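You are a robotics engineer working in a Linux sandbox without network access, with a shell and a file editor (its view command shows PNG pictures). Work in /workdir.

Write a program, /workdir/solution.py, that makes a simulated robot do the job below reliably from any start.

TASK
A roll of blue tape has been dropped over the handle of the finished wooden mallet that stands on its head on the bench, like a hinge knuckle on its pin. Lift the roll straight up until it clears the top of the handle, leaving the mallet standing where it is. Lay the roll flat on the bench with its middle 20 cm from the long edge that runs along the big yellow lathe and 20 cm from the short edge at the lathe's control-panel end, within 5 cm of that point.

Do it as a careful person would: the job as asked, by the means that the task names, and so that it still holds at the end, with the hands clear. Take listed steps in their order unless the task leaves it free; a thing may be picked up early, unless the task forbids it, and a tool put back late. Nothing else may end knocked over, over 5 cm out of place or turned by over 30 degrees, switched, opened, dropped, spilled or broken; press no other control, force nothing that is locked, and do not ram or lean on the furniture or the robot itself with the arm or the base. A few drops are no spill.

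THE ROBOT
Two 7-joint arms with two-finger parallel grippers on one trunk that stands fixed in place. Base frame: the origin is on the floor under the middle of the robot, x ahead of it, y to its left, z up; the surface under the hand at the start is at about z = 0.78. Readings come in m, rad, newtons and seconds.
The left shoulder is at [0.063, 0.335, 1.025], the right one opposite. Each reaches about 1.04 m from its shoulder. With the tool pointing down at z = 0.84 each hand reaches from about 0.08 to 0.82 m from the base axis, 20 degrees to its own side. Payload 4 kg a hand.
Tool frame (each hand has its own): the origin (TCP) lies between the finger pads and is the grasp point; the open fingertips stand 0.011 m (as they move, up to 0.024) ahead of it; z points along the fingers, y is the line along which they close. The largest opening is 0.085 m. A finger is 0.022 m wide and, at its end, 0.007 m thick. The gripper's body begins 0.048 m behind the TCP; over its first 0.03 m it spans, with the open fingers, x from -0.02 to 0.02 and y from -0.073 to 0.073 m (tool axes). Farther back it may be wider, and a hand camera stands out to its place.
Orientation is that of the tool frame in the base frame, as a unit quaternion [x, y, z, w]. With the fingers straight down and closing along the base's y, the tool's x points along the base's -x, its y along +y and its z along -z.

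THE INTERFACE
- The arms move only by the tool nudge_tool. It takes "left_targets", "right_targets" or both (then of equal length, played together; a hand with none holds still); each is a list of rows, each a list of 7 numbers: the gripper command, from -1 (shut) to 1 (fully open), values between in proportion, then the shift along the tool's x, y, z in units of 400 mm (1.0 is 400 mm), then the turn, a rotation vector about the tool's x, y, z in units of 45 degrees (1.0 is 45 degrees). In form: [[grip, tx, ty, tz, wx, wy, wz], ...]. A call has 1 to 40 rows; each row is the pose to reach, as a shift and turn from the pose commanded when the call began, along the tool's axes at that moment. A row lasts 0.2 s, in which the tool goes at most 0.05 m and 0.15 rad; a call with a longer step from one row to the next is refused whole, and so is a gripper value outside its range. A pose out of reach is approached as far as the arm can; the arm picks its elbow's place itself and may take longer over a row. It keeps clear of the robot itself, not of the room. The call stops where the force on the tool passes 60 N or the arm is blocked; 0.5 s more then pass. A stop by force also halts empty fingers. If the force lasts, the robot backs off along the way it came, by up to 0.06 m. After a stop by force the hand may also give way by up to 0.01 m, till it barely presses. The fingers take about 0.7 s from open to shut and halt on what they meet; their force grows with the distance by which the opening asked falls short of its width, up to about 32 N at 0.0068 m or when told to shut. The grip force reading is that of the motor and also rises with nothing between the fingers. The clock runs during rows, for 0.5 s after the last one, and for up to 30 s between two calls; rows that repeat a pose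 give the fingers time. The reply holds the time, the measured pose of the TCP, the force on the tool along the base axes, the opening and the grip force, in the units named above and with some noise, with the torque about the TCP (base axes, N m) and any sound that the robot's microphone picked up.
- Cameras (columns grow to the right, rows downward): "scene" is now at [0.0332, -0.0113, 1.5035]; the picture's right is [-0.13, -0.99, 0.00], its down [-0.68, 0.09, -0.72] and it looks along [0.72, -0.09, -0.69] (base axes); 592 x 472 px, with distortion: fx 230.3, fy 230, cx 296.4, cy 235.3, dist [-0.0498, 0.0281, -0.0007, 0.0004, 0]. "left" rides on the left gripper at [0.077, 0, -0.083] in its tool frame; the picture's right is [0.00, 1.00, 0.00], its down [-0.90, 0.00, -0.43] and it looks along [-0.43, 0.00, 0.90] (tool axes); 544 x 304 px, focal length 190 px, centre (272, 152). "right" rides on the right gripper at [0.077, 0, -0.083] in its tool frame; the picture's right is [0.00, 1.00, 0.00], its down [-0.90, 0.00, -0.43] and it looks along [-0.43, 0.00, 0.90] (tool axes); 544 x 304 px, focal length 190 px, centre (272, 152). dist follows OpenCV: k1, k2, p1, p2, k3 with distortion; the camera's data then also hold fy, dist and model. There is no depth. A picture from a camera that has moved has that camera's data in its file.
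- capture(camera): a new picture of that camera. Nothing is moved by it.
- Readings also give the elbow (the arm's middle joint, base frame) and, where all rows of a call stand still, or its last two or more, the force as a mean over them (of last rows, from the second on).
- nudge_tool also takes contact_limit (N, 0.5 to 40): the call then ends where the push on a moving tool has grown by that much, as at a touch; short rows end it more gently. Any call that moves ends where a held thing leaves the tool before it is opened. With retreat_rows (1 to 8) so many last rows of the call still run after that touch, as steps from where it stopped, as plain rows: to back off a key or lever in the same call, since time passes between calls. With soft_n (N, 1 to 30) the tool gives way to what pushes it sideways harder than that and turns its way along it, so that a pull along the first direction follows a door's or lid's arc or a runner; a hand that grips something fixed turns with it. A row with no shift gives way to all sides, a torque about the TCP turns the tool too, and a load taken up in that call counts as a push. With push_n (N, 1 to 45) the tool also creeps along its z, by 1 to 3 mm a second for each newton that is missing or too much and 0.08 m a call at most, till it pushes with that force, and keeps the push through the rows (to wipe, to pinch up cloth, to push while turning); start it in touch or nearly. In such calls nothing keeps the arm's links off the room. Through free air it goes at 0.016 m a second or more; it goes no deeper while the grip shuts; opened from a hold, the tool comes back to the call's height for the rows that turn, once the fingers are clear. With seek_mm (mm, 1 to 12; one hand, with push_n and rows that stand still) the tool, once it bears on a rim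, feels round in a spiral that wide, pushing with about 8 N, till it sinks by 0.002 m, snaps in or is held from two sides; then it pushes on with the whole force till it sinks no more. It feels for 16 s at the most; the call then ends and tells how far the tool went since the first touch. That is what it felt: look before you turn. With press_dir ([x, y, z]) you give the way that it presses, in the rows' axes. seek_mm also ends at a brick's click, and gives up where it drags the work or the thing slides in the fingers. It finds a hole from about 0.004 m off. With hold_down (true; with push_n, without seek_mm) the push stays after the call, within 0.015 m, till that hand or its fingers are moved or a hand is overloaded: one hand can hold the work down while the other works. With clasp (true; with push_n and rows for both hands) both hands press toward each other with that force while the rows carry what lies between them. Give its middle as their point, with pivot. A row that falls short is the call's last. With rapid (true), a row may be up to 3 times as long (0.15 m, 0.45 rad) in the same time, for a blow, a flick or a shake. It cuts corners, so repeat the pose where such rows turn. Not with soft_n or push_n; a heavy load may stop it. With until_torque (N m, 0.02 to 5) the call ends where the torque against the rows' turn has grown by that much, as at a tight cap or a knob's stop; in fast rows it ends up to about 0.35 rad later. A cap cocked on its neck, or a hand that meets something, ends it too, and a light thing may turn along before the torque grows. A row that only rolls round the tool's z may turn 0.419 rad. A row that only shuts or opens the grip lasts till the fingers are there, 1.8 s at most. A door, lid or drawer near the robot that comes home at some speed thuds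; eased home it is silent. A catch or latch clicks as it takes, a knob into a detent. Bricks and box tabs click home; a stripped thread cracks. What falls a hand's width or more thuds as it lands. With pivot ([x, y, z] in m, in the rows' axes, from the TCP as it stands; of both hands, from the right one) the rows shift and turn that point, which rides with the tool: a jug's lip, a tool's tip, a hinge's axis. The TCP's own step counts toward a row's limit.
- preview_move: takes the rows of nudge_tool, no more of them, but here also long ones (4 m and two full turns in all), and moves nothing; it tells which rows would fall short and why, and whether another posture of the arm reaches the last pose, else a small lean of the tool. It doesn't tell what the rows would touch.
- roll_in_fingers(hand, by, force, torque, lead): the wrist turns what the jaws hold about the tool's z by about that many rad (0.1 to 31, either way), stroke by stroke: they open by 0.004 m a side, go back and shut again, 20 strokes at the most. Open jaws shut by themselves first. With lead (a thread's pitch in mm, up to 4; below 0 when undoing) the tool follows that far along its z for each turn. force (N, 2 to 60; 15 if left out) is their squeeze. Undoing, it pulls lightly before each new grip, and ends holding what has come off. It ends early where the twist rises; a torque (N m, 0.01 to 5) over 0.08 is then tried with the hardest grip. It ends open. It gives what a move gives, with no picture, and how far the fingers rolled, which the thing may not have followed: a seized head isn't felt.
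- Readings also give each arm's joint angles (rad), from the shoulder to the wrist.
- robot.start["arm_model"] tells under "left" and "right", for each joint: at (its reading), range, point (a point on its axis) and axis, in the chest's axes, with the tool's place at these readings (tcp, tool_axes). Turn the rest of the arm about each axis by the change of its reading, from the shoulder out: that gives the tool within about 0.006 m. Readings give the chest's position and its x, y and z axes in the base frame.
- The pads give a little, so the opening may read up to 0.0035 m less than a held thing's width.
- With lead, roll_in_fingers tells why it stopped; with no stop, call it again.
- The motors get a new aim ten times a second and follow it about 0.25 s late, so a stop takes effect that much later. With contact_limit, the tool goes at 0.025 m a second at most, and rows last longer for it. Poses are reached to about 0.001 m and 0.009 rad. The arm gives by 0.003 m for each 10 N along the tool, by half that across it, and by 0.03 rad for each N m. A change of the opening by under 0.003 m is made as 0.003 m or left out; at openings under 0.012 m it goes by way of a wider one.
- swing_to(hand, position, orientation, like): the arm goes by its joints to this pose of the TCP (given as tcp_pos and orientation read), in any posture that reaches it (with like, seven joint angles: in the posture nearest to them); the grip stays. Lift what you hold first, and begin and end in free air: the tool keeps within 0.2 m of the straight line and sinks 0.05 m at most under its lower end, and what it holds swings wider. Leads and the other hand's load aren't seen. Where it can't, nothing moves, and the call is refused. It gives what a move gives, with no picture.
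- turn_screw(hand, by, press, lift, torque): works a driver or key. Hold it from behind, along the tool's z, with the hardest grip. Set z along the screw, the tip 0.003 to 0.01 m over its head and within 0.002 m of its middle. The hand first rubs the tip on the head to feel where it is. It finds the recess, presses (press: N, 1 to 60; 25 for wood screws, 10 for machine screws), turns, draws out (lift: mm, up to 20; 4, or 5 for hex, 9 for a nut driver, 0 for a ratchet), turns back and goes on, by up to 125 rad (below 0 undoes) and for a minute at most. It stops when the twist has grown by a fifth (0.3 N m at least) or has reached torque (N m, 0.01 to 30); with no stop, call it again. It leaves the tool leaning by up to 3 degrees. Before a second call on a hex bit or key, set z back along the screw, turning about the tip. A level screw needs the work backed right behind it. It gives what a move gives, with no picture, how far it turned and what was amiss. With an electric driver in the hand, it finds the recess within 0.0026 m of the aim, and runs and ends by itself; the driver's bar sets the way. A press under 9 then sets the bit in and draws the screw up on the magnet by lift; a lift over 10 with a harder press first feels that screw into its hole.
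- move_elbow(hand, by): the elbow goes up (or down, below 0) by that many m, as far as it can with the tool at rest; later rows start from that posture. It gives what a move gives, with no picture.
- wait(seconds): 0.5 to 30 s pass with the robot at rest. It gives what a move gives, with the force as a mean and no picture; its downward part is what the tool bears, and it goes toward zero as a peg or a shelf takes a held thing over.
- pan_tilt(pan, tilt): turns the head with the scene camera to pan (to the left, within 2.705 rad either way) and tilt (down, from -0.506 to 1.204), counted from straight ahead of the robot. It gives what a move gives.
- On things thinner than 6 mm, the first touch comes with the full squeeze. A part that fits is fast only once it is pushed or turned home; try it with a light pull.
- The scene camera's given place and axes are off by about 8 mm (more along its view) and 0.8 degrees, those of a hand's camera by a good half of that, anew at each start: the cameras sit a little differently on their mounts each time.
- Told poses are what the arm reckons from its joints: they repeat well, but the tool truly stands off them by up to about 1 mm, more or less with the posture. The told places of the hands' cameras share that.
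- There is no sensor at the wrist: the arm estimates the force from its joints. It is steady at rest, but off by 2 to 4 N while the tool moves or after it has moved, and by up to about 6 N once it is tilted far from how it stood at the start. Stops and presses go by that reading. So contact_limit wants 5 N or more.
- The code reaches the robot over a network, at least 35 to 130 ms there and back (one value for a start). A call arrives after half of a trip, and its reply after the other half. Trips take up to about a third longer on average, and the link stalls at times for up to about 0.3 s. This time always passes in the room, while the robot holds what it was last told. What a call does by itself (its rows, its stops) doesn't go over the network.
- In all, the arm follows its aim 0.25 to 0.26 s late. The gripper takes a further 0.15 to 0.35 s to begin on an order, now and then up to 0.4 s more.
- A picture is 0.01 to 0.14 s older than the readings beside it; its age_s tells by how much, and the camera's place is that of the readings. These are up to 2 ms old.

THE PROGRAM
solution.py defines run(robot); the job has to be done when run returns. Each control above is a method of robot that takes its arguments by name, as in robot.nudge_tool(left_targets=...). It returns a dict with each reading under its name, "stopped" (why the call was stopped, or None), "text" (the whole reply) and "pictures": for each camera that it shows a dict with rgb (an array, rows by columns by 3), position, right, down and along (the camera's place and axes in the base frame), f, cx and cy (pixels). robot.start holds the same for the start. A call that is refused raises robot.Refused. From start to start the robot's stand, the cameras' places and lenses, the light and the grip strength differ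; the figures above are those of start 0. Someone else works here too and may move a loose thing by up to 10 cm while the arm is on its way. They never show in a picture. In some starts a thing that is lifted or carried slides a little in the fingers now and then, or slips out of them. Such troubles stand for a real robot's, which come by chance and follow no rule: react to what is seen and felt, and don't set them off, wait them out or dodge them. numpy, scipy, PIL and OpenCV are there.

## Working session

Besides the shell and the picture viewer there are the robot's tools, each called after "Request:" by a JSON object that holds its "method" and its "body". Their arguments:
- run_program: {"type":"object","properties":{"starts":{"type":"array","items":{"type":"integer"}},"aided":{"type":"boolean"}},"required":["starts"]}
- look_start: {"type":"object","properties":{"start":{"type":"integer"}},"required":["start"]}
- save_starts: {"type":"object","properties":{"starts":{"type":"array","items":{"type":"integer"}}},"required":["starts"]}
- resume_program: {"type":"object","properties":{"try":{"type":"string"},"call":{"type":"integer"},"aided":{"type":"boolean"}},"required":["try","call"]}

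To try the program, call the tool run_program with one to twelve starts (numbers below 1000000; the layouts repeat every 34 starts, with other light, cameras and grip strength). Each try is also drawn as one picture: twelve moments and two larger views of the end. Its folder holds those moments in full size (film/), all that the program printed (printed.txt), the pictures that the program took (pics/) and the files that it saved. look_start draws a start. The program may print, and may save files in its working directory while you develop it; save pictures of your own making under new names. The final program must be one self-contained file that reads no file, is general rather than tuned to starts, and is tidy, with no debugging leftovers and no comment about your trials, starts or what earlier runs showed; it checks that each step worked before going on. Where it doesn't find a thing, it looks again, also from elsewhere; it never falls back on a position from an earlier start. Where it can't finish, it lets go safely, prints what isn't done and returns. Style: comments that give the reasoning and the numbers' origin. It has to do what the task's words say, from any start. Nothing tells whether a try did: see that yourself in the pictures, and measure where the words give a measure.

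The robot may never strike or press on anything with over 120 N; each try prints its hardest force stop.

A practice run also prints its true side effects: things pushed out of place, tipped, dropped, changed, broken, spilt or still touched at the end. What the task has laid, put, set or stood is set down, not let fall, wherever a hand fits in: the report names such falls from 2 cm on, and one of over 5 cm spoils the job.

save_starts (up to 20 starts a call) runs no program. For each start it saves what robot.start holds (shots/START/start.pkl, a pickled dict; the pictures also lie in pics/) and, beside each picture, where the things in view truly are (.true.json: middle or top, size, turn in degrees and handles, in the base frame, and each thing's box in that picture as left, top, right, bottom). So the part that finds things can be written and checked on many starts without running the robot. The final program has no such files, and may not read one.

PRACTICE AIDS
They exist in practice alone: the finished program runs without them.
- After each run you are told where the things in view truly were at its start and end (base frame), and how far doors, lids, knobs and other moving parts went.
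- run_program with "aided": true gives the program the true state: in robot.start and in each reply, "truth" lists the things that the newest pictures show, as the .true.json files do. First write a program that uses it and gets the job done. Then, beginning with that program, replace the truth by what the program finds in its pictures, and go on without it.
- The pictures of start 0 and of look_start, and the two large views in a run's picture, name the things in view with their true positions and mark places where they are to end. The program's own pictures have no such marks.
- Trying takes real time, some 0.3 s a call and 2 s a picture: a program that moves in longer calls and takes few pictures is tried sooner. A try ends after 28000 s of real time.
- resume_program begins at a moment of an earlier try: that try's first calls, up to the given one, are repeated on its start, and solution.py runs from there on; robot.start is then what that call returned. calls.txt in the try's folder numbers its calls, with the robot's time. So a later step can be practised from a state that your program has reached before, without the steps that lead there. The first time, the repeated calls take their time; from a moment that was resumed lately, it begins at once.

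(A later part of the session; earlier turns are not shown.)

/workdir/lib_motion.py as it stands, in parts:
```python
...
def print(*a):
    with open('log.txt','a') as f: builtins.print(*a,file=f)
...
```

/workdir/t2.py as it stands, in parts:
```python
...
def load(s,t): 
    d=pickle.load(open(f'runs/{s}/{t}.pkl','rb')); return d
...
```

View /workdir/pics/m109.png

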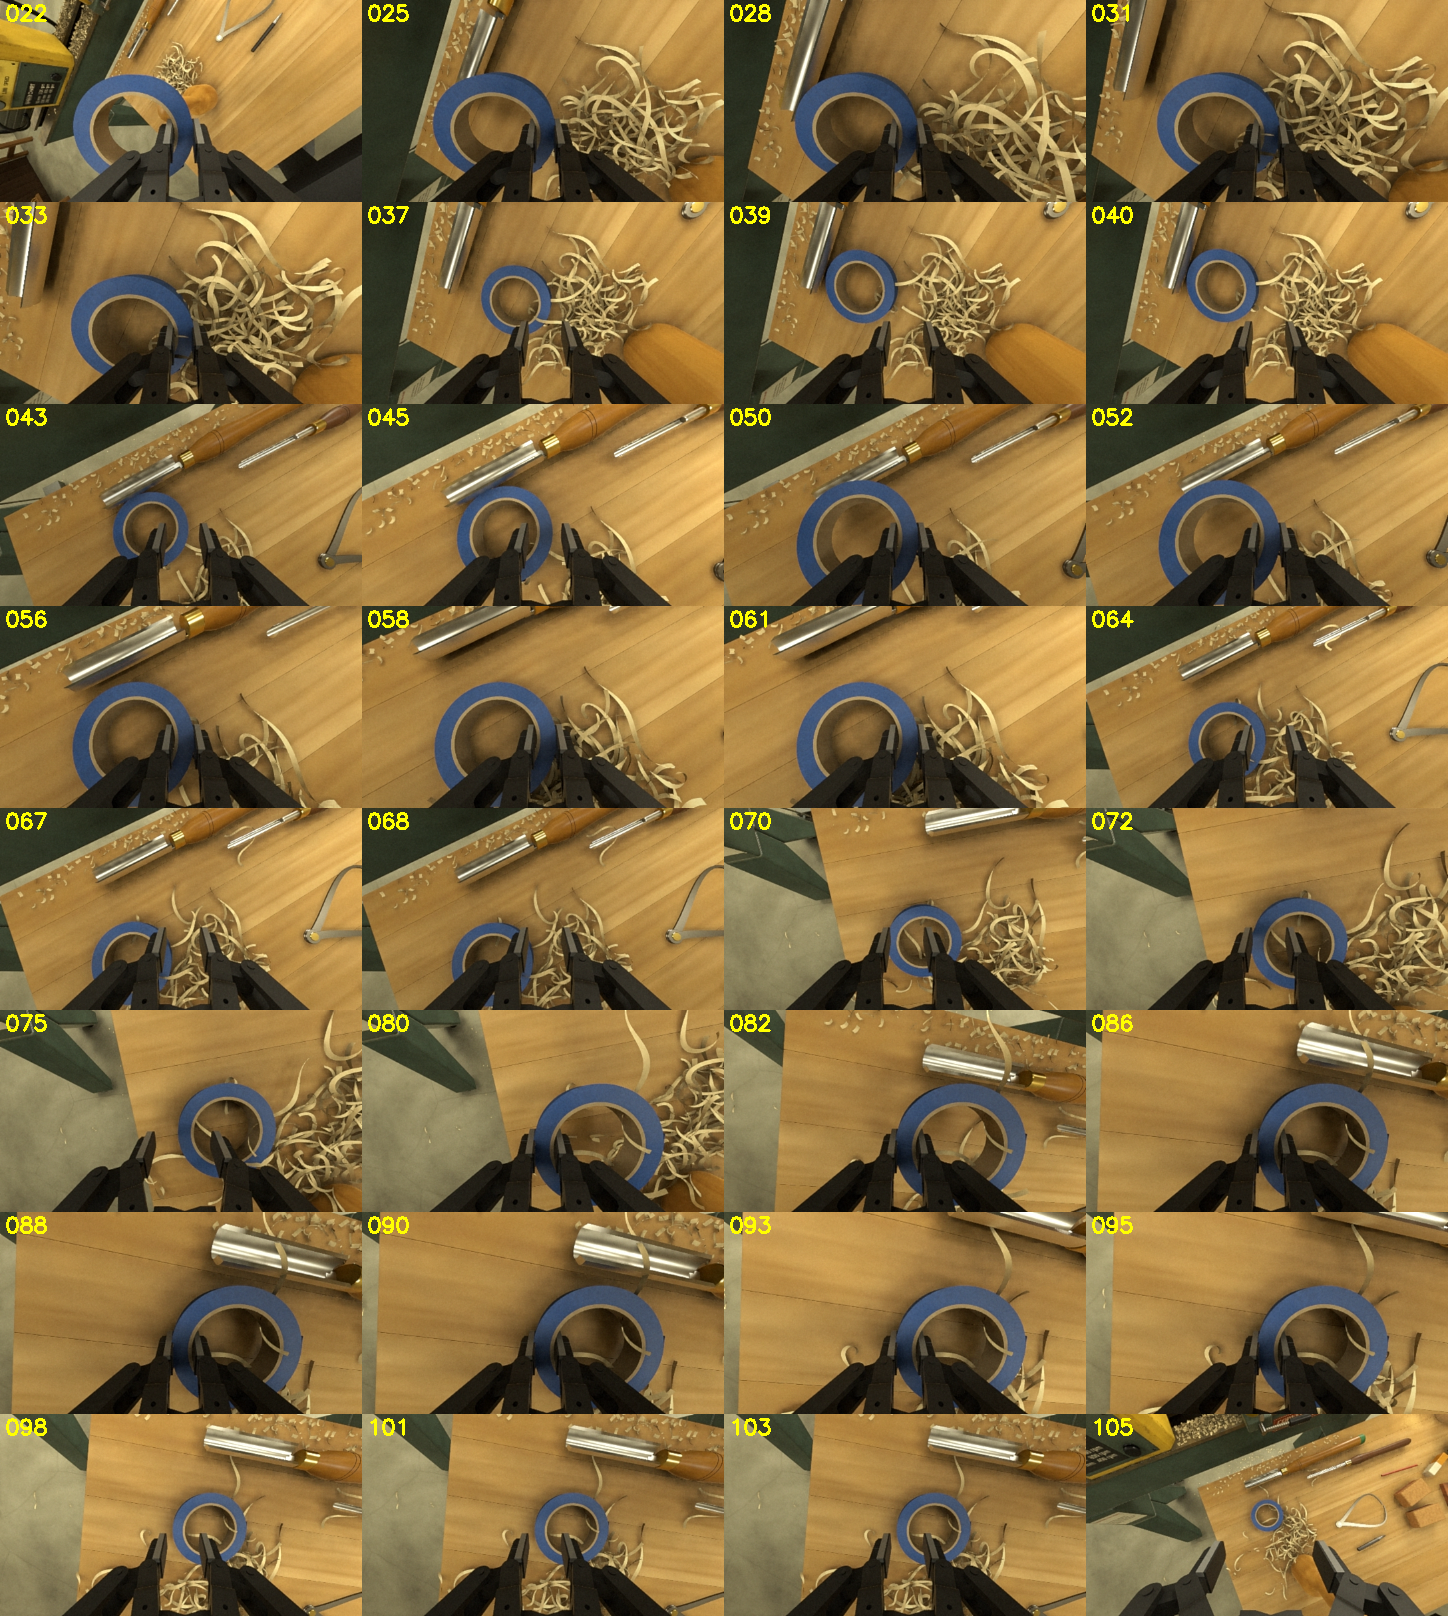

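```bash
cd /workdir && python - <<'E'
import cv2,numpy as np,glob
ims=[]
for s in (101,107):
    fs=sorted(glob.glob(f'runs/017_start{s}/pics/*_left.png'))[5:17]
    for f in fs:
        im=cv2.imread(f); im=cv2.resize(im,(362,202)); cv2.putText(im,f'{s}:'+f[-12:-9],(5,20),0,0.7,(0,255,255),2); ims.append(im)
cv2.imwrite('pics/m101.png',np.vstack([np.hstack(ims[i:i+4]) for i in range(0,len(ims),4)]))
E
```

```text
(no output)
```

View /workdir/pics/m101.png

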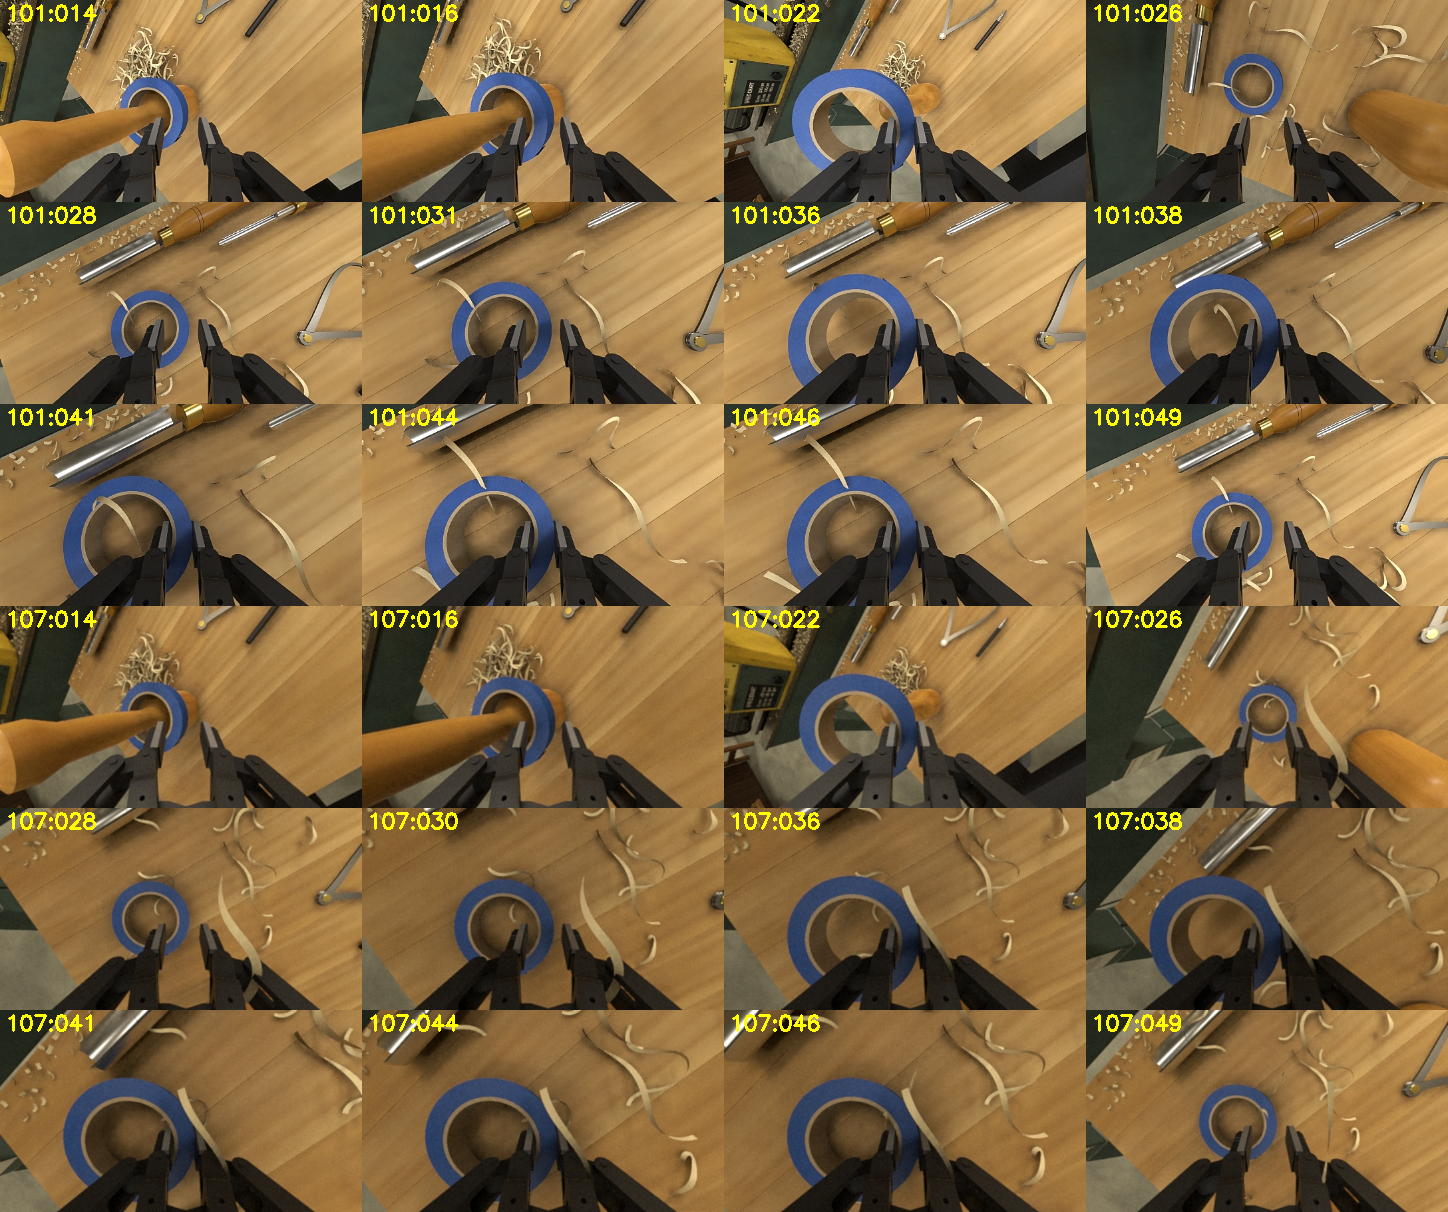

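Request:
{"method": "run_program", "body": {"starts": [212,213,214,215,216,217,218,219,220,221,222,223]}}

```text
start 212: the program ran to its end; ended at 54 s after 36 calls; force stops 0; side effects: none; picture: runs/018_start212/film.png
truly, at the start (base frame, m): masking tape middle [0.53, -0.07, 0.91], turned -90.0 degrees; turning bench top [0.71, -0.445, 0.78], turned -90.0 degrees; finished carving mallet middle [0.53, -0.07, 0.92], turned -90.0 degrees
truly, at the end (base frame, m): masking tape middle [0.741, -0.02, 0.792], turned -88.0 degrees; turning bench top [0.71, -0.445, 0.78], turned -90.0 degrees; finished carving mallet middle [0.53, -0.07, 0.92], turned -90.0 degrees; tool rest lock lever middle [0.984, -0.1, 0.981], turned to 0.0 degrees (shut 0.0, open 90.0); tool rest middle [1.056, -0.097, 1.098], turned to 0.0 degrees (shut -25.0, open 25.0); tool rest post middle [1.043, -0.1, 0.993], slid to -0.0 (shut -0.024, open 0.025); direction knob middle [1.018, 0.242, 1.187], turned to -30.0 degrees (shut -30.0, open 30.0); stop button middle [1.034, 0.232, 1.085], slid to -0.0 (shut 0.0, open 0.004); banjo lock lever middle [0.973, -0.19, 0.895], turned to -0.0 degrees (shut 0.0, open 50.0); coarse sanding block middle [0.53, -0.54, 0.795], turned -94.0 degrees; centre punch middle [0.517, -0.328, 0.786], turned -86.0 degrees; start button middle [1.034, 0.285, 1.085], slid to -0.0 (shut 0.0, open 0.004)
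truly, parts that move: tool rest lock lever turns from 0 (shut) to 90 (open) degrees: 0 at the start, 0 to 0 on the way, 0 at the end; tool rest turns from -25 (shut) to 25 (open) degrees: 0 at the start, 0 to 0 on the way, 0 at the end; tool rest post slides from -24 (shut) to 25 (open) mm: -0 at the start, -0 to -0 on the way, -0 at the end; banjo lock lever turns from 0 (shut) to 50 (open) degrees: -0 at the start, -0 to -0 on the way, -0 at the end; caliper leg turns from 0 (shut) to 45 (open) degrees: 0 at the start, 0 to 0 on the way, 0 at the end; left bench drawer slides from 0 (shut) to 340 (open) mm: 0 at the start, 0 to 0 on the way, 0 at the end; belt cover hand nut turns from 0 (shut) to 360 (open) degrees: 0 at the start, 0 to 0 on the way, 0 at the end; tool rest banjo slides from -30 (shut) to 70 (open) mm: -0 at the start, -0 to -0 on the way, -0 at the end
The roll lies flat at its place.

start 213: the program ran to its end; ended at 54 s after 36 calls; force stops 0; side effects: none; picture: runs/018_start213/film.png
truly, at the start (base frame, m): masking tape middle [0.58, -0.07, 0.91], turned -90.0 degrees; turning bench top [0.76, -0.445, 0.78], turned -90.0 degrees; finished carving mallet middle [0.58, -0.07, 0.92], turned -90.0 degrees
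truly, at the end (base frame, m): masking tape middle [0.802, -0.014, 0.792], turned -100.0 degrees; turning bench top [0.76, -0.445, 0.78], turned -90.0 degrees; finished carving mallet middle [0.58, -0.07, 0.92], turned -90.0 degrees; tool rest lock lever middle [1.034, -0.1, 0.981], turned to 0.0 degrees (shut 0.0, open 90.0); tool rest middle [1.106, -0.097, 1.098], turned to 0.0 degrees (shut -25.0, open 25.0); tool rest post middle [1.093, -0.1, 0.993], slid to -0.0 (shut -0.024, open 0.025); stop button middle [1.084, 0.232, 1.085], slid to -0.0 (shut 0.0, open 0.004); banjo lock lever middle [1.023, -0.19, 0.895], turned to -0.0 degrees (shut 0.0, open 50.0)
truly, parts that move: tool rest lock lever turns from 0 (shut) to 90 (open) degrees: 0 at the start, 0 to 0 on the way, 0 at the end; tool rest turns from -25 (shut) to 25 (open) degrees: 0 at the start, 0 to 0 on the way, 0 at the end; tool rest post slides from -24 (shut) to 25 (open) mm: -0 at the start, -0 to -0 on the way, -0 at the end; banjo lock lever turns from 0 (shut) to 50 (open) degrees: -0 at the start, -0 to -0 on the way, -0 at the end; direction knob turns from -30 (shut) to 30 (open) degrees: -30 at the start, -30 to -30 on the way, -30 at the end; stop button slides from 0 (shut) to 4 (open) mm: -0 at the start, -0 to -0 on the way, -0 at the end; caliper leg turns from 0 (shut) to 45 (open) degrees: 0 at the start, 0 to 0 on the way, 0 at the end; left bench drawer slides from 0 (shut) to 340 (open) mm: 0 at the start, 0 to 0 on the way, 0 at the end
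The roll lies flat at its place.

start 214: the program ran to its end; ended at 54 s after 36 calls; force stops 0; side effects: none; picture: runs/018_start214/film.png
truly, at the start (base frame, m): masking tape middle [0.53, -0.02, 0.91], turned -90.0 degrees; turning bench top [0.71, -0.395, 0.78], turned -90.0 degrees; finished carving mallet middle [0.53, -0.02, 0.92], turned -90.0 degrees
truly, at the end (base frame, m): masking tape middle [0.751, 0.027, 0.792], turned -89.0 degrees; turning bench top [0.71, -0.395, 0.78], turned -90.0 degrees; finished carving mallet middle [0.53, -0.02, 0.92], turned -90.0 degrees; tool rest lock lever middle [0.984, -0.05, 0.981], turned to 0.0 degrees (shut 0.0, open 90.0); tool rest middle [1.056, -0.047, 1.098], turned to 0.0 degrees (shut -25.0, open 25.0); tool rest post middle [1.043, -0.05, 0.993], slid to -0.0 (shut -0.024, open 0.025); direction knob middle [1.018, 0.292, 1.187], turned to -30.0 degrees (shut -30.0, open 30.0); stop button middle [1.034, 0.282, 1.085], slid to -0.0 (shut 0.0, open 0.004); banjo lock lever middle [0.973, -0.14, 0.895], turned to -0.0 degrees (shut 0.0, open 50.0); coarse sanding block middle [0.53, -0.49, 0.795], turned -94.0 degrees; start button middle [1.034, 0.335, 1.085], slid to -0.0 (shut 0.0, open 0.004)
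truly, parts that move: tool rest lock lever turns from 0 (shut) to 90 (open) degrees: 0 at the start, 0 to 0 on the way, 0 at the end; tool rest turns from -25 (shut) to 25 (open) degrees: 0 at the start, 0 to 0 on the way, 0 at the end; tool rest post slides from -24 (shut) to 25 (open) mm: -0 at the start, -0 to -0 on the way, -0 at the end; banjo lock lever turns from 0 (shut) to 50 (open) degrees: -0 at the start, -0 to -0 on the way, -0 at the end; caliper leg turns from 0 (shut) to 45 (open) degrees: 0 at the start, 0 to 0 on the way, 0 at the end; left bench drawer slides from 0 (shut) to 340 (open) mm: 0 at the start, 0 to 0 on the way, 0 at the end; tool rest banjo slides from -30 (shut) to 70 (open) mm: -0 at the start, -0 to -0 on the way, -0 at the end; belt cover hand nut turns from 0 (shut) to 360 (open) degrees: 0 at the start, 0 to 0 on the way, 0 at the end
The roll lies flat at its place.

start 215: the program ran to its end; ended at 54 s after 38 calls; force stops 0; side effects: none; picture: runs/018_start215/film.png
truly, at the start (base frame, m): masking tape middle [0.58, -0.02, 0.91], turned -90.0 degrees; turning bench top [0.76, -0.395, 0.78], turned -90.0 degrees; finished carving mallet middle [0.58, -0.02, 0.92], turned -90.0 degrees
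truly, at the end (base frame, m): masking tape middle [0.796, 0.03, 0.793], turned -88.0 degrees; turning bench top [0.76, -0.395, 0.78], turned -90.0 degrees; finished carving mallet middle [0.581, -0.02, 0.92], turned -90.0 degrees; tool rest lock lever middle [1.034, -0.05, 0.981], turned to 0.0 degrees (shut 0.0, open 90.0); tool rest middle [1.106, -0.047, 1.098], turned to 0.0 degrees (shut -25.0, open 25.0); tool rest post middle [1.093, -0.05, 0.993], slid to -0.0 (shut -0.024, open 0.025); stop button middle [1.084, 0.282, 1.085], slid to -0.0 (shut 0.0, open 0.004); banjo lock lever middle [1.023, -0.14, 0.895], turned to -0.0 degrees (shut 0.0, open 50.0)
truly, parts that move: tool rest lock lever turns from 0 (shut) to 90 (open) degrees: 0 at the start, 0 to 0 on the way, 0 at the end; tool rest turns from -25 (shut) to 25 (open) degrees: 0 at the start, 0 to 0 on the way, 0 at the end; tool rest post slides from -24 (shut) to 25 (open) mm: -0 at the start, -0 to -0 on the way, -0 at the end; direction knob turns from -30 (shut) to 30 (open) degrees: -30 at the start, -30 to -30 on the way, -30 at the end; stop button slides from 0 (shut) to 4 (open) mm: -0 at the start, -0 to -0 on the way, -0 at the end; banjo lock lever turns from 0 (shut) to 50 (open) degrees: -0 at the start, -0 to -0 on the way, -0 at the end; start button slides from 0 (shut) to 4 (open) mm: -0 at the start, -0 to -0 on the way, -0 at the end; caliper leg turns from 0 (shut) to 45 (open) degrees: 0 at the start, 0 to 0 on the way, 0 at the end
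The roll lies flat at its place.

start 216: the program ran to its end; ended at 53 s after 36 calls; force stops 0; side effects: none; picture: runs/018_start216/film.png
truly, at the start (base frame, m): masking tape middle [0.53, -0.07, 0.91], turned -90.0 degrees; turning bench top [0.71, -0.445, 0.78], turned -90.0 degrees; finished carving mallet middle [0.53, -0.07, 0.92], turned -90.0 degrees
truly, at the end (base frame, m): masking tape middle [0.749, -0.017, 0.792], turned -89.0 degrees; turning bench top [0.71, -0.445, 0.78], turned -90.0 degrees; finished carving mallet middle [0.53, -0.07, 0.92], turned -90.0 degrees; tool rest lock lever middle [0.984, -0.1, 0.981], turned to 0.0 degrees (shut 0.0, open 90.0); tool rest middle [1.056, -0.097, 1.098], turned to 0.0 degrees (shut -25.0, open 25.0); tool rest post middle [1.043, -0.1, 0.993], slid to -0.0 (shut -0.024, open 0.025); direction knob middle [1.018, 0.242, 1.187], turned to -30.0 degrees (shut -30.0, open 30.0); stop button middle [1.034, 0.232, 1.085], slid to -0.0 (shut 0.0, open 0.004); banjo lock lever middle [0.973, -0.19, 0.895], turned to -0.0 degrees (shut 0.0, open 50.0); coarse sanding block middle [0.53, -0.54, 0.795], turned -94.0 degrees; start button middle [1.034, 0.285, 1.085], slid to -0.0 (shut 0.0, open 0.004); centre punch middle [0.517, -0.328, 0.786], turned -86.0 degrees
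truly, parts that move: tool rest lock lever turns from 0 (shut) to 90 (open) degrees: 0 at the start, 0 to 0 on the way, 0 at the end; tool rest turns from -25 (shut) to 25 (open) degrees: 0 at the start, 0 to 0 on the way, 0 at the end; tool rest post slides from -24 (shut) to 25 (open) mm: -0 at the start, -0 to -0 on the way, -0 at the end; banjo lock lever turns from 0 (shut) to 50 (open) degrees: -0 at the start, -0 to -0 on the way, -0 at the end; caliper leg turns from 0 (shut) to 45 (open) degrees: 0 at the start, 0 to 0 on the way, 0 at the end; left bench drawer slides from 0 (shut) to 340 (open) mm: 0 at the start, 0 to 0 on the way, 0 at the end; tool rest banjo slides from -30 (shut) to 70 (open) mm: -0 at the start, -0 to -0 on the way, -0 at the end; belt cover hand nut turns from 0 (shut) to 360 (open) degrees: 0 at the start, 0 to 0 on the way, 0 at the end
The roll lies flat at its place.

start 217: the program ran to its end; ended at 54 s after 36 calls; force stops 0; side effects: none; picture: runs/018_start217/film.png
truly, at the start (base frame, m): masking tape middle [0.58, -0.07, 0.91], turned -90.0 degrees; turning bench top [0.76, -0.445, 0.78], turned -90.0 degrees; finished carving mallet middle [0.58, -0.07, 0.92], turned -90.0 degrees
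truly, at the end (base frame, m): masking tape middle [0.794, -0.022, 0.792], turned -89.0 degrees; turning bench top [0.76, -0.445, 0.78], turned -90.0 degrees; finished carving mallet middle [0.58, -0.07, 0.92], turned -90.0 degrees; tool rest lock lever middle [1.034, -0.1, 0.981], turned to 0.0 degrees (shut 0.0, open 90.0); tool rest middle [1.106, -0.097, 1.098], turned to 0.0 degrees (shut -25.0, open 25.0); tool rest post middle [1.093, -0.1, 0.993], slid to -0.0 (shut -0.024, open 0.025); stop button middle [1.084, 0.232, 1.085], slid to -0.0 (shut 0.0, open 0.004); banjo lock lever middle [1.023, -0.19, 0.895], turned to -0.0 degrees (shut 0.0, open 50.0)
truly, parts that move: tool rest lock lever turns from 0 (shut) to 90 (open) degrees: 0 at the start, 0 to 0 on the way, 0 at the end; tool rest turns from -25 (shut) to 25 (open) degrees: 0 at the start, 0 to 0 on the way, 0 at the end; tool rest post slides from -24 (shut) to 25 (open) mm: -0 at the start, -0 to -0 on the way, -0 at the end; banjo lock lever turns from 0 (shut) to 50 (open) degrees: -0 at the start, -0 to -0 on the way, -0 at the end; caliper leg turns from 0 (shut) to 45 (open) degrees: 0 at the start, 0 to 0 on the way, 0 at the end; left bench drawer slides from 0 (shut) to 340 (open) mm: 0 at the start, 0 to 0 on the way, 0 at the end; belt cover hand nut turns from 0 (shut) to 360 (open) degrees: 0 at the start, 0 to 0 on the way, 0 at the end; tool rest banjo slides from -30 (shut) to 70 (open) mm: -0 at the start, -0 to -0 on the way, -0 at the end
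The roll lies flat at its place.

start 218: the program ran to its end; ended at 68 s after 49 calls; force stops 0; side effects: none; picture: runs/018_start218/film.png
truly, at the start (base frame, m): masking tape middle [0.53, -0.02, 0.91], turned -90.0 degrees; turning bench top [0.71, -0.395, 0.78], turned -90.0 degrees; finished carving mallet middle [0.53, -0.02, 0.92], turned -90.0 degrees
truly, at the end (base frame, m): masking tape middle [0.751, 0.033, 0.793], turned -86.0 degrees; turning bench top [0.71, -0.395, 0.78], turned -90.0 degrees; finished carving mallet middle [0.53, -0.02, 0.92], turned -90.0 degrees; tool rest lock lever middle [0.984, -0.05, 0.981], turned to 0.0 degrees (shut 0.0, open 90.0); tool rest middle [1.056, -0.047, 1.098], turned to 0.0 degrees (shut -25.0, open 25.0); tool rest post middle [1.043, -0.05, 0.993], slid to -0.0 (shut -0.024, open 0.025); direction knob middle [1.018, 0.292, 1.187], turned to -30.0 degrees (shut -30.0, open 30.0); stop button middle [1.034, 0.282, 1.085], slid to -0.0 (shut 0.0, open 0.004); banjo lock lever middle [0.973, -0.14, 0.895], turned to -0.0 degrees (shut 0.0, open 50.0); coarse sanding block middle [0.53, -0.49, 0.795], turned -94.0 degrees
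truly, parts that move: tool rest lock lever turns from 0 (shut) to 90 (open) degrees: 0 at the start, 0 to 0 on the way, 0 at the end; tool rest turns from -25 (shut) to 25 (open) degrees: 0 at the start, 0 to 0 on the way, 0 at the end; tool rest post slides from -24 (shut) to 25 (open) mm: -0 at the start, -0 to -0 on the way, -0 at the end; banjo lock lever turns from 0 (shut) to 50 (open) degrees: -0 at the start, -0 to -0 on the way, -0 at the end; caliper leg turns from 0 (shut) to 45 (open) degrees: 0 at the start, 0 to 0 on the way, 0 at the end; left bench drawer slides from 0 (shut) to 340 (open) mm: 0 at the start, 0 to 0 on the way, 0 at the end; tool rest banjo slides from -30 (shut) to 70 (open) mm: -0 at the start, -0 to -0 on the way, -0 at the end; belt cover hand nut turns from 0 (shut) to 360 (open) degrees: 0 at the start, 0 to 0 on the way, 0 at the end
The roll has slipped from the fingers; looking for it.
The roll lies flat at its place.

start 219: the program ran to its end; ended at 55 s after 36 calls; force stops 0; side effects: none; picture: runs/018_start219/film.png
truly, at the start (base frame, m): masking tape middle [0.58, -0.02, 0.91], turned -90.0 degrees; turning bench top [0.76, -0.395, 0.78], turned -90.0 degrees; finished carving mallet middle [0.58, -0.02, 0.92], turned -90.0 degrees
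truly, at the end (base frame, m): masking tape middle [0.794, 0.028, 0.792], turned -101.0 degrees; turning bench top [0.76, -0.395, 0.78], turned -90.0 degrees; finished carving mallet middle [0.58, -0.02, 0.92], turned -90.0 degrees; tool rest lock lever middle [1.034, -0.05, 0.981], turned to 0.0 degrees (shut 0.0, open 90.0); tool rest middle [1.106, -0.047, 1.098], turned to 0.0 degrees (shut -25.0, open 25.0); tool rest post middle [1.093, -0.05, 0.993], slid to -0.0 (shut -0.024, open 0.025); direction knob middle [1.068, 0.292, 1.187], turned to -30.0 degrees (shut -30.0, open 30.0); stop button middle [1.084, 0.282, 1.085], slid to -0.0 (shut 0.0, open 0.004); banjo lock lever middle [1.023, -0.14, 0.895], turned to -0.0 degrees (shut 0.0, open 50.0)
truly, parts that move: tool rest lock lever turns from 0 (shut) to 90 (open) degrees: 0 at the start, 0 to 0 on the way, 0 at the end; tool rest turns from -25 (shut) to 25 (open) degrees: 0 at the start, 0 to 0 on the way, 0 at the end; tool rest post slides from -24 (shut) to 25 (open) mm: -0 at the start, -0 to -0 on the way, -0 at the end; direction knob turns from -30 (shut) to 30 (open) degrees: -30 at the start, -30 to -30 on the way, -30 at the end; stop button slides from 0 (shut) to 4 (open) mm: -0 at the start, -0 to -0 on the way, -0 at the end; banjo lock lever turns from 0 (shut) to 50 (open) degrees: -0 at the start, -0 to -0 on the way, -0 at the end; start button slides from 0 (shut) to 4 (open) mm: -0 at the start, -0 to -0 on the way, -0 at the end; caliper leg turns from 0 (shut) to 45 (open) degrees: 0 at the start, 0 to 0 on the way, 0 at the end
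The roll lies flat at its place.

start 220: the program ran to its end; ended at 55 s after 36 calls; force stops 0; side effects: none; picture: runs/018_start220/film.png
truly, at the start (base frame, m): masking tape middle [0.53, -0.07, 0.91], turned -90.0 degrees; turning bench top [0.71, -0.445, 0.78], turned -90.0 degrees; finished carving mallet middle [0.53, -0.07, 0.92], turned -90.0 degrees
truly, at the end (base frame, m): masking tape middle [0.752, -0.021, 0.793], turned -89.0 degrees; turning bench top [0.71, -0.445, 0.78], turned -90.0 degrees; finished carving mallet middle [0.53, -0.07, 0.92], turned -90.0 degrees; tool rest lock lever middle [0.984, -0.1, 0.981], turned to 0.0 degrees (shut 0.0, open 90.0); tool rest middle [1.056, -0.097, 1.098], turned to 0.0 degrees (shut -25.0, open 25.0); tool rest post middle [1.043, -0.1, 0.993], slid to -0.0 (shut -0.024, open 0.025); direction knob middle [1.018, 0.242, 1.187], turned to -30.0 degrees (shut -30.0, open 30.0); stop button middle [1.034, 0.232, 1.085], slid to -0.0 (shut 0.0, open 0.004); banjo lock lever middle [0.973, -0.19, 0.895], turned to -0.0 degrees (shut 0.0, open 50.0); coarse sanding block middle [0.53, -0.54, 0.795], turned -94.0 degrees; centre punch middle [0.517, -0.328, 0.786], turned -86.0 degrees; start button middle [1.034, 0.285, 1.085], slid to -0.0 (shut 0.0, open 0.004)
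truly, parts that move: tool rest lock lever turns from 0 (shut) to 90 (open) degrees: 0 at the start, 0 to 0 on the way, 0 at the end; tool rest turns from -25 (shut) to 25 (open) degrees: 0 at the start, 0 to 0 on the way, 0 at the end; tool rest post slides from -24 (shut) to 25 (open) mm: -0 at the start, -0 to -0 on the way, -0 at the end; direction knob turns from -30 (shut) to 30 (open) degrees: -30 at the start, -30 to -30 on the way, -30 at the end; stop button slides from 0 (shut) to 4 (open) mm: -0 at the start, -0 to -0 on the way, -0 at the end; banjo lock lever turns from 0 (shut) to 50 (open) degrees: -0 at the start, -0 to -0 on the way, -0 at the end; belt cover hand nut turns from 0 (shut) to 360 (open) degrees: 0 at the start, 0 to 0 on the way, 0 at the end; caliper leg turns from 0 (shut) to 45 (open) degrees: 0 at the start, 0 to 0 on the way, 0 at the end
The roll lies flat at its place.

start 221: the program ran to its end; ended at 52 s after 36 calls; force stops 0; side effects: none; picture: runs/018_start221/film.png
truly, at the start (base frame, m): masking tape middle [0.58, -0.07, 0.91], turned -90.0 degrees; turning bench top [0.76, -0.445, 0.78], turned -90.0 degrees; finished carving mallet middle [0.58, -0.07, 0.92], turned -90.0 degrees; centre punch middle [0.567, -0.328, 0.786], turned -86.0 degrees
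truly, at the end (base frame, m): masking tape middle [0.799, -0.02, 0.793], turned -99.0 degrees; turning bench top [0.76, -0.445, 0.78], turned -90.0 degrees; finished carving mallet middle [0.58, -0.07, 0.92], turned -90.0 degrees; tool rest lock lever middle [1.034, -0.1, 0.981], turned to 0.0 degrees (shut 0.0, open 90.0); tool rest middle [1.106, -0.097, 1.098], turned to 0.0 degrees (shut -25.0, open 25.0); tool rest post middle [1.093, -0.1, 0.993], slid to -0.0 (shut -0.024, open 0.025); stop button middle [1.084, 0.232, 1.085], slid to -0.0 (shut 0.0, open 0.004); banjo lock lever middle [1.023, -0.19, 0.895], turned to -0.0 degrees (shut 0.0, open 50.0); start button middle [1.084, 0.285, 1.085], slid to -0.0 (shut 0.0, open 0.004)
truly, parts that move: tool rest lock lever turns from 0 (shut) to 90 (open) degrees: 0 at the start, 0 to 0 on the way, 0 at the end; tool rest turns from -25 (shut) to 25 (open) degrees: 0 at the start, 0 to 0 on the way, 0 at the end; tool rest post slides from -24 (shut) to 25 (open) mm: -0 at the start, -0 to -0 on the way, -0 at the end; banjo lock lever turns from 0 (shut) to 50 (open) degrees: -0 at the start, -0 to -0 on the way, -0 at the end; caliper leg turns from 0 (shut) to 45 (open) degrees: 0 at the start, 0 to 0 on the way, 0 at the end; left bench drawer slides from 0 (shut) to 340 (open) mm: 0 at the start, 0 to 0 on the way, 0 at the end; belt cover hand nut turns from 0 (shut) to 360 (open) degrees: 0 at the start, 0 to 0 on the way, 0 at the end; tool rest banjo slides from -30 (shut) to 70 (open) mm: -0 at the start, -0 to -0 on the way, -0 at the end
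The roll lies flat at its place.

start 222: the program ran to its end; ended at 360 s after 248 calls; force stops 0; side effects: masking tape tipped; masking tape on the floor; picture: runs/018_start222/film.png
truly, at the start (base frame, m): masking tape middle [0.53, -0.02, 0.91], turned -90.0 degrees; turning bench top [0.71, -0.395, 0.78], turned -90.0 degrees; finished carving mallet middle [0.53, -0.02, 0.92], turned -90.0 degrees
truly, at the end (base frame, m): turning bench top [0.71, -0.395, 0.78], turned -90.0 degrees; finished carving mallet middle [0.53, -0.02, 0.92], turned -90.0 degrees; coarse sanding block middle [0.53, -0.49, 0.795], turned -94.0 degrees
truly, parts that move: tool rest lock lever turns from 0 (shut) to 90 (open) degrees: 0 at the start, 0 to 0 on the way, 0 at the end; tool rest turns from -25 (shut) to 25 (open) degrees: 0 at the start, 0 to 0 on the way, -0 at the end; tool rest post slides from -24 (shut) to 25 (open) mm: -0 at the start, -0 to -0 on the way, -0 at the end; direction knob turns from -30 (shut) to 30 (open) degrees: -30 at the start, -30 to -30 on the way, -30 at the end; stop button slides from 0 (shut) to 4 (open) mm: -0 at the start, -0 to -0 on the way, -0 at the end; banjo lock lever turns from 0 (shut) to 50 (open) degrees: -0 at the start, -0 to -0 on the way, -0 at the end; start button slides from 0 (shut) to 4 (open) mm: -0 at the start, -0 to -0 on the way, -0 at the end; caliper leg turns from 0 (shut) to 45 (open) degrees: 0 at the start, 0 to 0 on the way, 0 at the end
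The roll has slipped from the fingers; looking for it.
Not done: the roll did not come to lie at its place.

start 223: the program ran to its end; ended at 65 s after 47 calls; force stops 0; side effects: masking tape tipped; picture: runs/018_start223/film.png
truly, at the start (base frame, m): masking tape middle [0.58, -0.02, 0.91], turned -90.0 degrees; turning bench top [0.76, -0.395, 0.78], turned -90.0 degrees; finished carving mallet middle [0.58, -0.02, 0.92], turned -90.0 degrees
truly, at the end (base frame, m): masking tape middle [0.802, 0.029, 0.793], turned -27.0 degrees; turning bench top [0.76, -0.395, 0.78], turned -90.0 degrees; finished carving mallet middle [0.58, -0.02, 0.92], turned -90.0 degrees; tool rest lock lever middle [1.034, -0.05, 0.981], turned to 0.0 degrees (shut 0.0, open 90.0); tool rest middle [1.106, -0.047, 1.098], turned to 0.0 degrees (shut -25.0, open 25.0); tool rest post middle [1.093, -0.05, 0.993], slid to -0.0 (shut -0.024, open 0.025); stop button middle [1.084, 0.282, 1.085], slid to -0.0 (shut 0.0, open 0.004); banjo lock lever middle [1.023, -0.14, 0.895], turned to -0.0 degrees (shut 0.0, open 50.0)
truly, parts that move: tool rest lock lever turns from 0 (shut) to 90 (open) degrees: 0 at the start, 0 to 0 on the way, 0 at the end; tool rest turns from -25 (shut) to 25 (open) degrees: 0 at the start, 0 to 0 on the way, 0 at the end; tool rest post slides from -24 (shut) to 25 (open) mm: -0 at the start, -0 to -0 on the way, -0 at the end; direction knob turns from -30 (shut) to 30 (open) degrees: -30 at the start, -30 to -30 on the way, -30 at the end; stop button slides from 0 (shut) to 4 (open) mm: -0 at the start, -0 to -0 on the way, -0 at the end; banjo lock lever turns from 0 (shut) to 50 (open) degrees: -0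 at the start, -0 to -0 on the way, -0 at the end; belt cover hand nut turns from 0 (shut) to 360 (open) degrees: 0 at the start, 0 to 0 on the way, 0 at the end; caliper leg turns from 0 (shut) to 45 (open) degrees: 0 at the start, 0 to 0 on the way, 0 at the end
The roll has slipped from the fingers; looking for it.
The roll lies flat at its place.
```

```bash
cd /workdir && head -60 runs/018_start222/calls.txt | tr '\n' ';'; echo; head -30 runs/018_start223/calls.txt | tr '\n' ';'; python - <<'E'
import cv2,numpy as np,glob,json
ims=[]
for s in (222,223):
    fs=sorted(glob.glob(f'runs/018_start{s}/pics/*.png'))[8:20]
    for f in fs:
        im=cv2.imread(f); im=cv2.resize(im,(362,202)); cv2.putText(im,f'{s}:'+f.split('/')[-1][:5],(5,20),0,0.7,(0,255,255),2); ims.append(im)
        print(f, np.round(json.load(open(f[:-4]+'.json'))['position'],3))
cv2.imwrite('pics/m222.png',np.vstack([np.hstack(ims[i:i+4]) for i in range(0,len(ims),4)]))
E
```

```text
1 5.7 s nudge_tool;2 7.5 s nudge_tool;3 13.0 s nudge_tool;4 13.9 s nudge_tool;5 14.0 s capture;6 16.3 s nudge_tool;7 16.4 s capture;8 17.1 s capture;9 17.4 s capture;10 24.8 s nudge_tool;11 24.8 s capture;12 25.9 s nudge_tool;13 25.9 s capture;14 27.7 s nudge_tool;15 28.9 s nudge_tool;16 30.0 s nudge_tool;17 32.6 s nudge_tool;18 32.6 s capture;19 35.6 s nudge_tool;20 36.9 s nudge_tool;21 37.0 s capture;22 39.0 s nudge_tool;23 39.1 s capture;24 40.1 s nudge_tool;25 40.1 s capture;26 42.2 s nudge_tool;27 42.3 s capture;28 43.5 s pan_tilt;29 43.5 s capture;30 45.0 s pan_tilt;31 45.0 s capture;32 52.5 s wait;33 52.5 s capture;34 53.5 s nudge_tool;35 53.6 s capture;36 55.8 s nudge_tool;37 55.8 s capture;38 57.8 s nudge_tool;39 57.9 s capture;40 59.4 s pan_tilt;41 59.4 s capture;42 60.9 s pan_tilt;43 60.9 s capture;44 69.0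 s wait;45 69.0 s capture;46 70.0 s nudge_tool;47 70.0 s capture;48 73.0 s nudge_tool;49 73.0 s capture;50 75.8 s nudge_tool;51 75.8 s capture;52 77.3 s pan_tilt;53 77.3 s capture;54 78.8 s pan_tilt;55 78.8 s capture;56 86.3 s wait;57 86.3 s capture;58 87.3 s nudge_tool;59 87.4 s capture;60 90.3 s nudge_tool;
1 5.9 s nudge_tool;2 7.7 s nudge_tool;3 13.1 s nudge_tool;4 14.4 s nudge_tool;5 14.4 s capture;6 16.1 s nudge_tool;7 16.1 s capture;8 16.8 s capture;9 17.1 s capture;10 23.7 s nudge_tool;11 23.8 s capture;12 25.0 s nudge_tool;13 25.1 s capture;14 26.9 s nudge_tool;15 28.1 s nudge_tool;16 29.3 s nudge_tool;17 31.9 s nudge_tool;18 32.0 s capture;19 34.6 s nudge_tool;20 35.8 s nudge_tool;21 35.9 s capture;22 39.7 s nudge_tool;23 39.8 s capture;24 41.0 s nudge_tool;25 41.0 s capture;26 43.3 s nudge_tool;27 44.9 s nudge_tool;28 46.2 s nudge_tool;29 46.3 s capture;30 47.5 s nudge_tool;runs/018_start222/pics/016_left.png [ 0.476 -0.113  1.046]
runs/018_start222/pics/022_left.png [ 0.478 -0.101  1.225]
runs/018_start222/pics/026_left.png [ 0.731 -0.018  1.036]
runs/018_start222/pics/028_left.png [0.653 0.045 1.24 ]
runs/018_start222/pics/030_left.png [0.702 0.053 1.24 ]
runs/018_start222/pics/033_left.png [0.406 0.063 1.239]
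runs/018_start222/pics/035_scene.png [ 0.032 -0.     1.5  ]
runs/018_start222/pics/037_scene.png [ 0.017 -0.05   1.5  ]
runs/018_start222/pics/040_left.png [0.407 0.063 1.239]
runs/018_start222/pics/042_left.png [0.35  0.107 1.241]
runs/018_start222/pics/044_left.png [0.704 0.052 1.237]
runs/018_start222/pics/047_left.png [0.406 0.064 1.241]
runs/018_start223/pics/016_left.png [ 0.526 -0.116  1.046]
runs/018_start223/pics/022_left.png [ 0.529 -0.104  1.223]
runs/018_start223/pics/026_left.png [ 0.738 -0.039  1.09 ]
runs/018_start223/pics/029_left.png [0.891 0.183 0.987]
runs/018_start223/pics/031_left.png [0.89  0.181 0.945]
runs/018_start223/pics/036_left.png [0.892 0.181 0.958]
runs/018_start223/pics/038_left.png [0.886 0.092 0.958]
runs/018_start223/pics/042_left.png [0.885 0.092 0.916]
runs/018_start223/pics/044_left.png [0.845 0.06  0.916]
runs/018_start223/pics/046_left.png [0.849 0.06  0.913]
runs/018_start223/pics/050_left.png [0.848 0.059 0.983]
runs/018_start223/pics/052_left.png [0.847 0.058 0.983]
```

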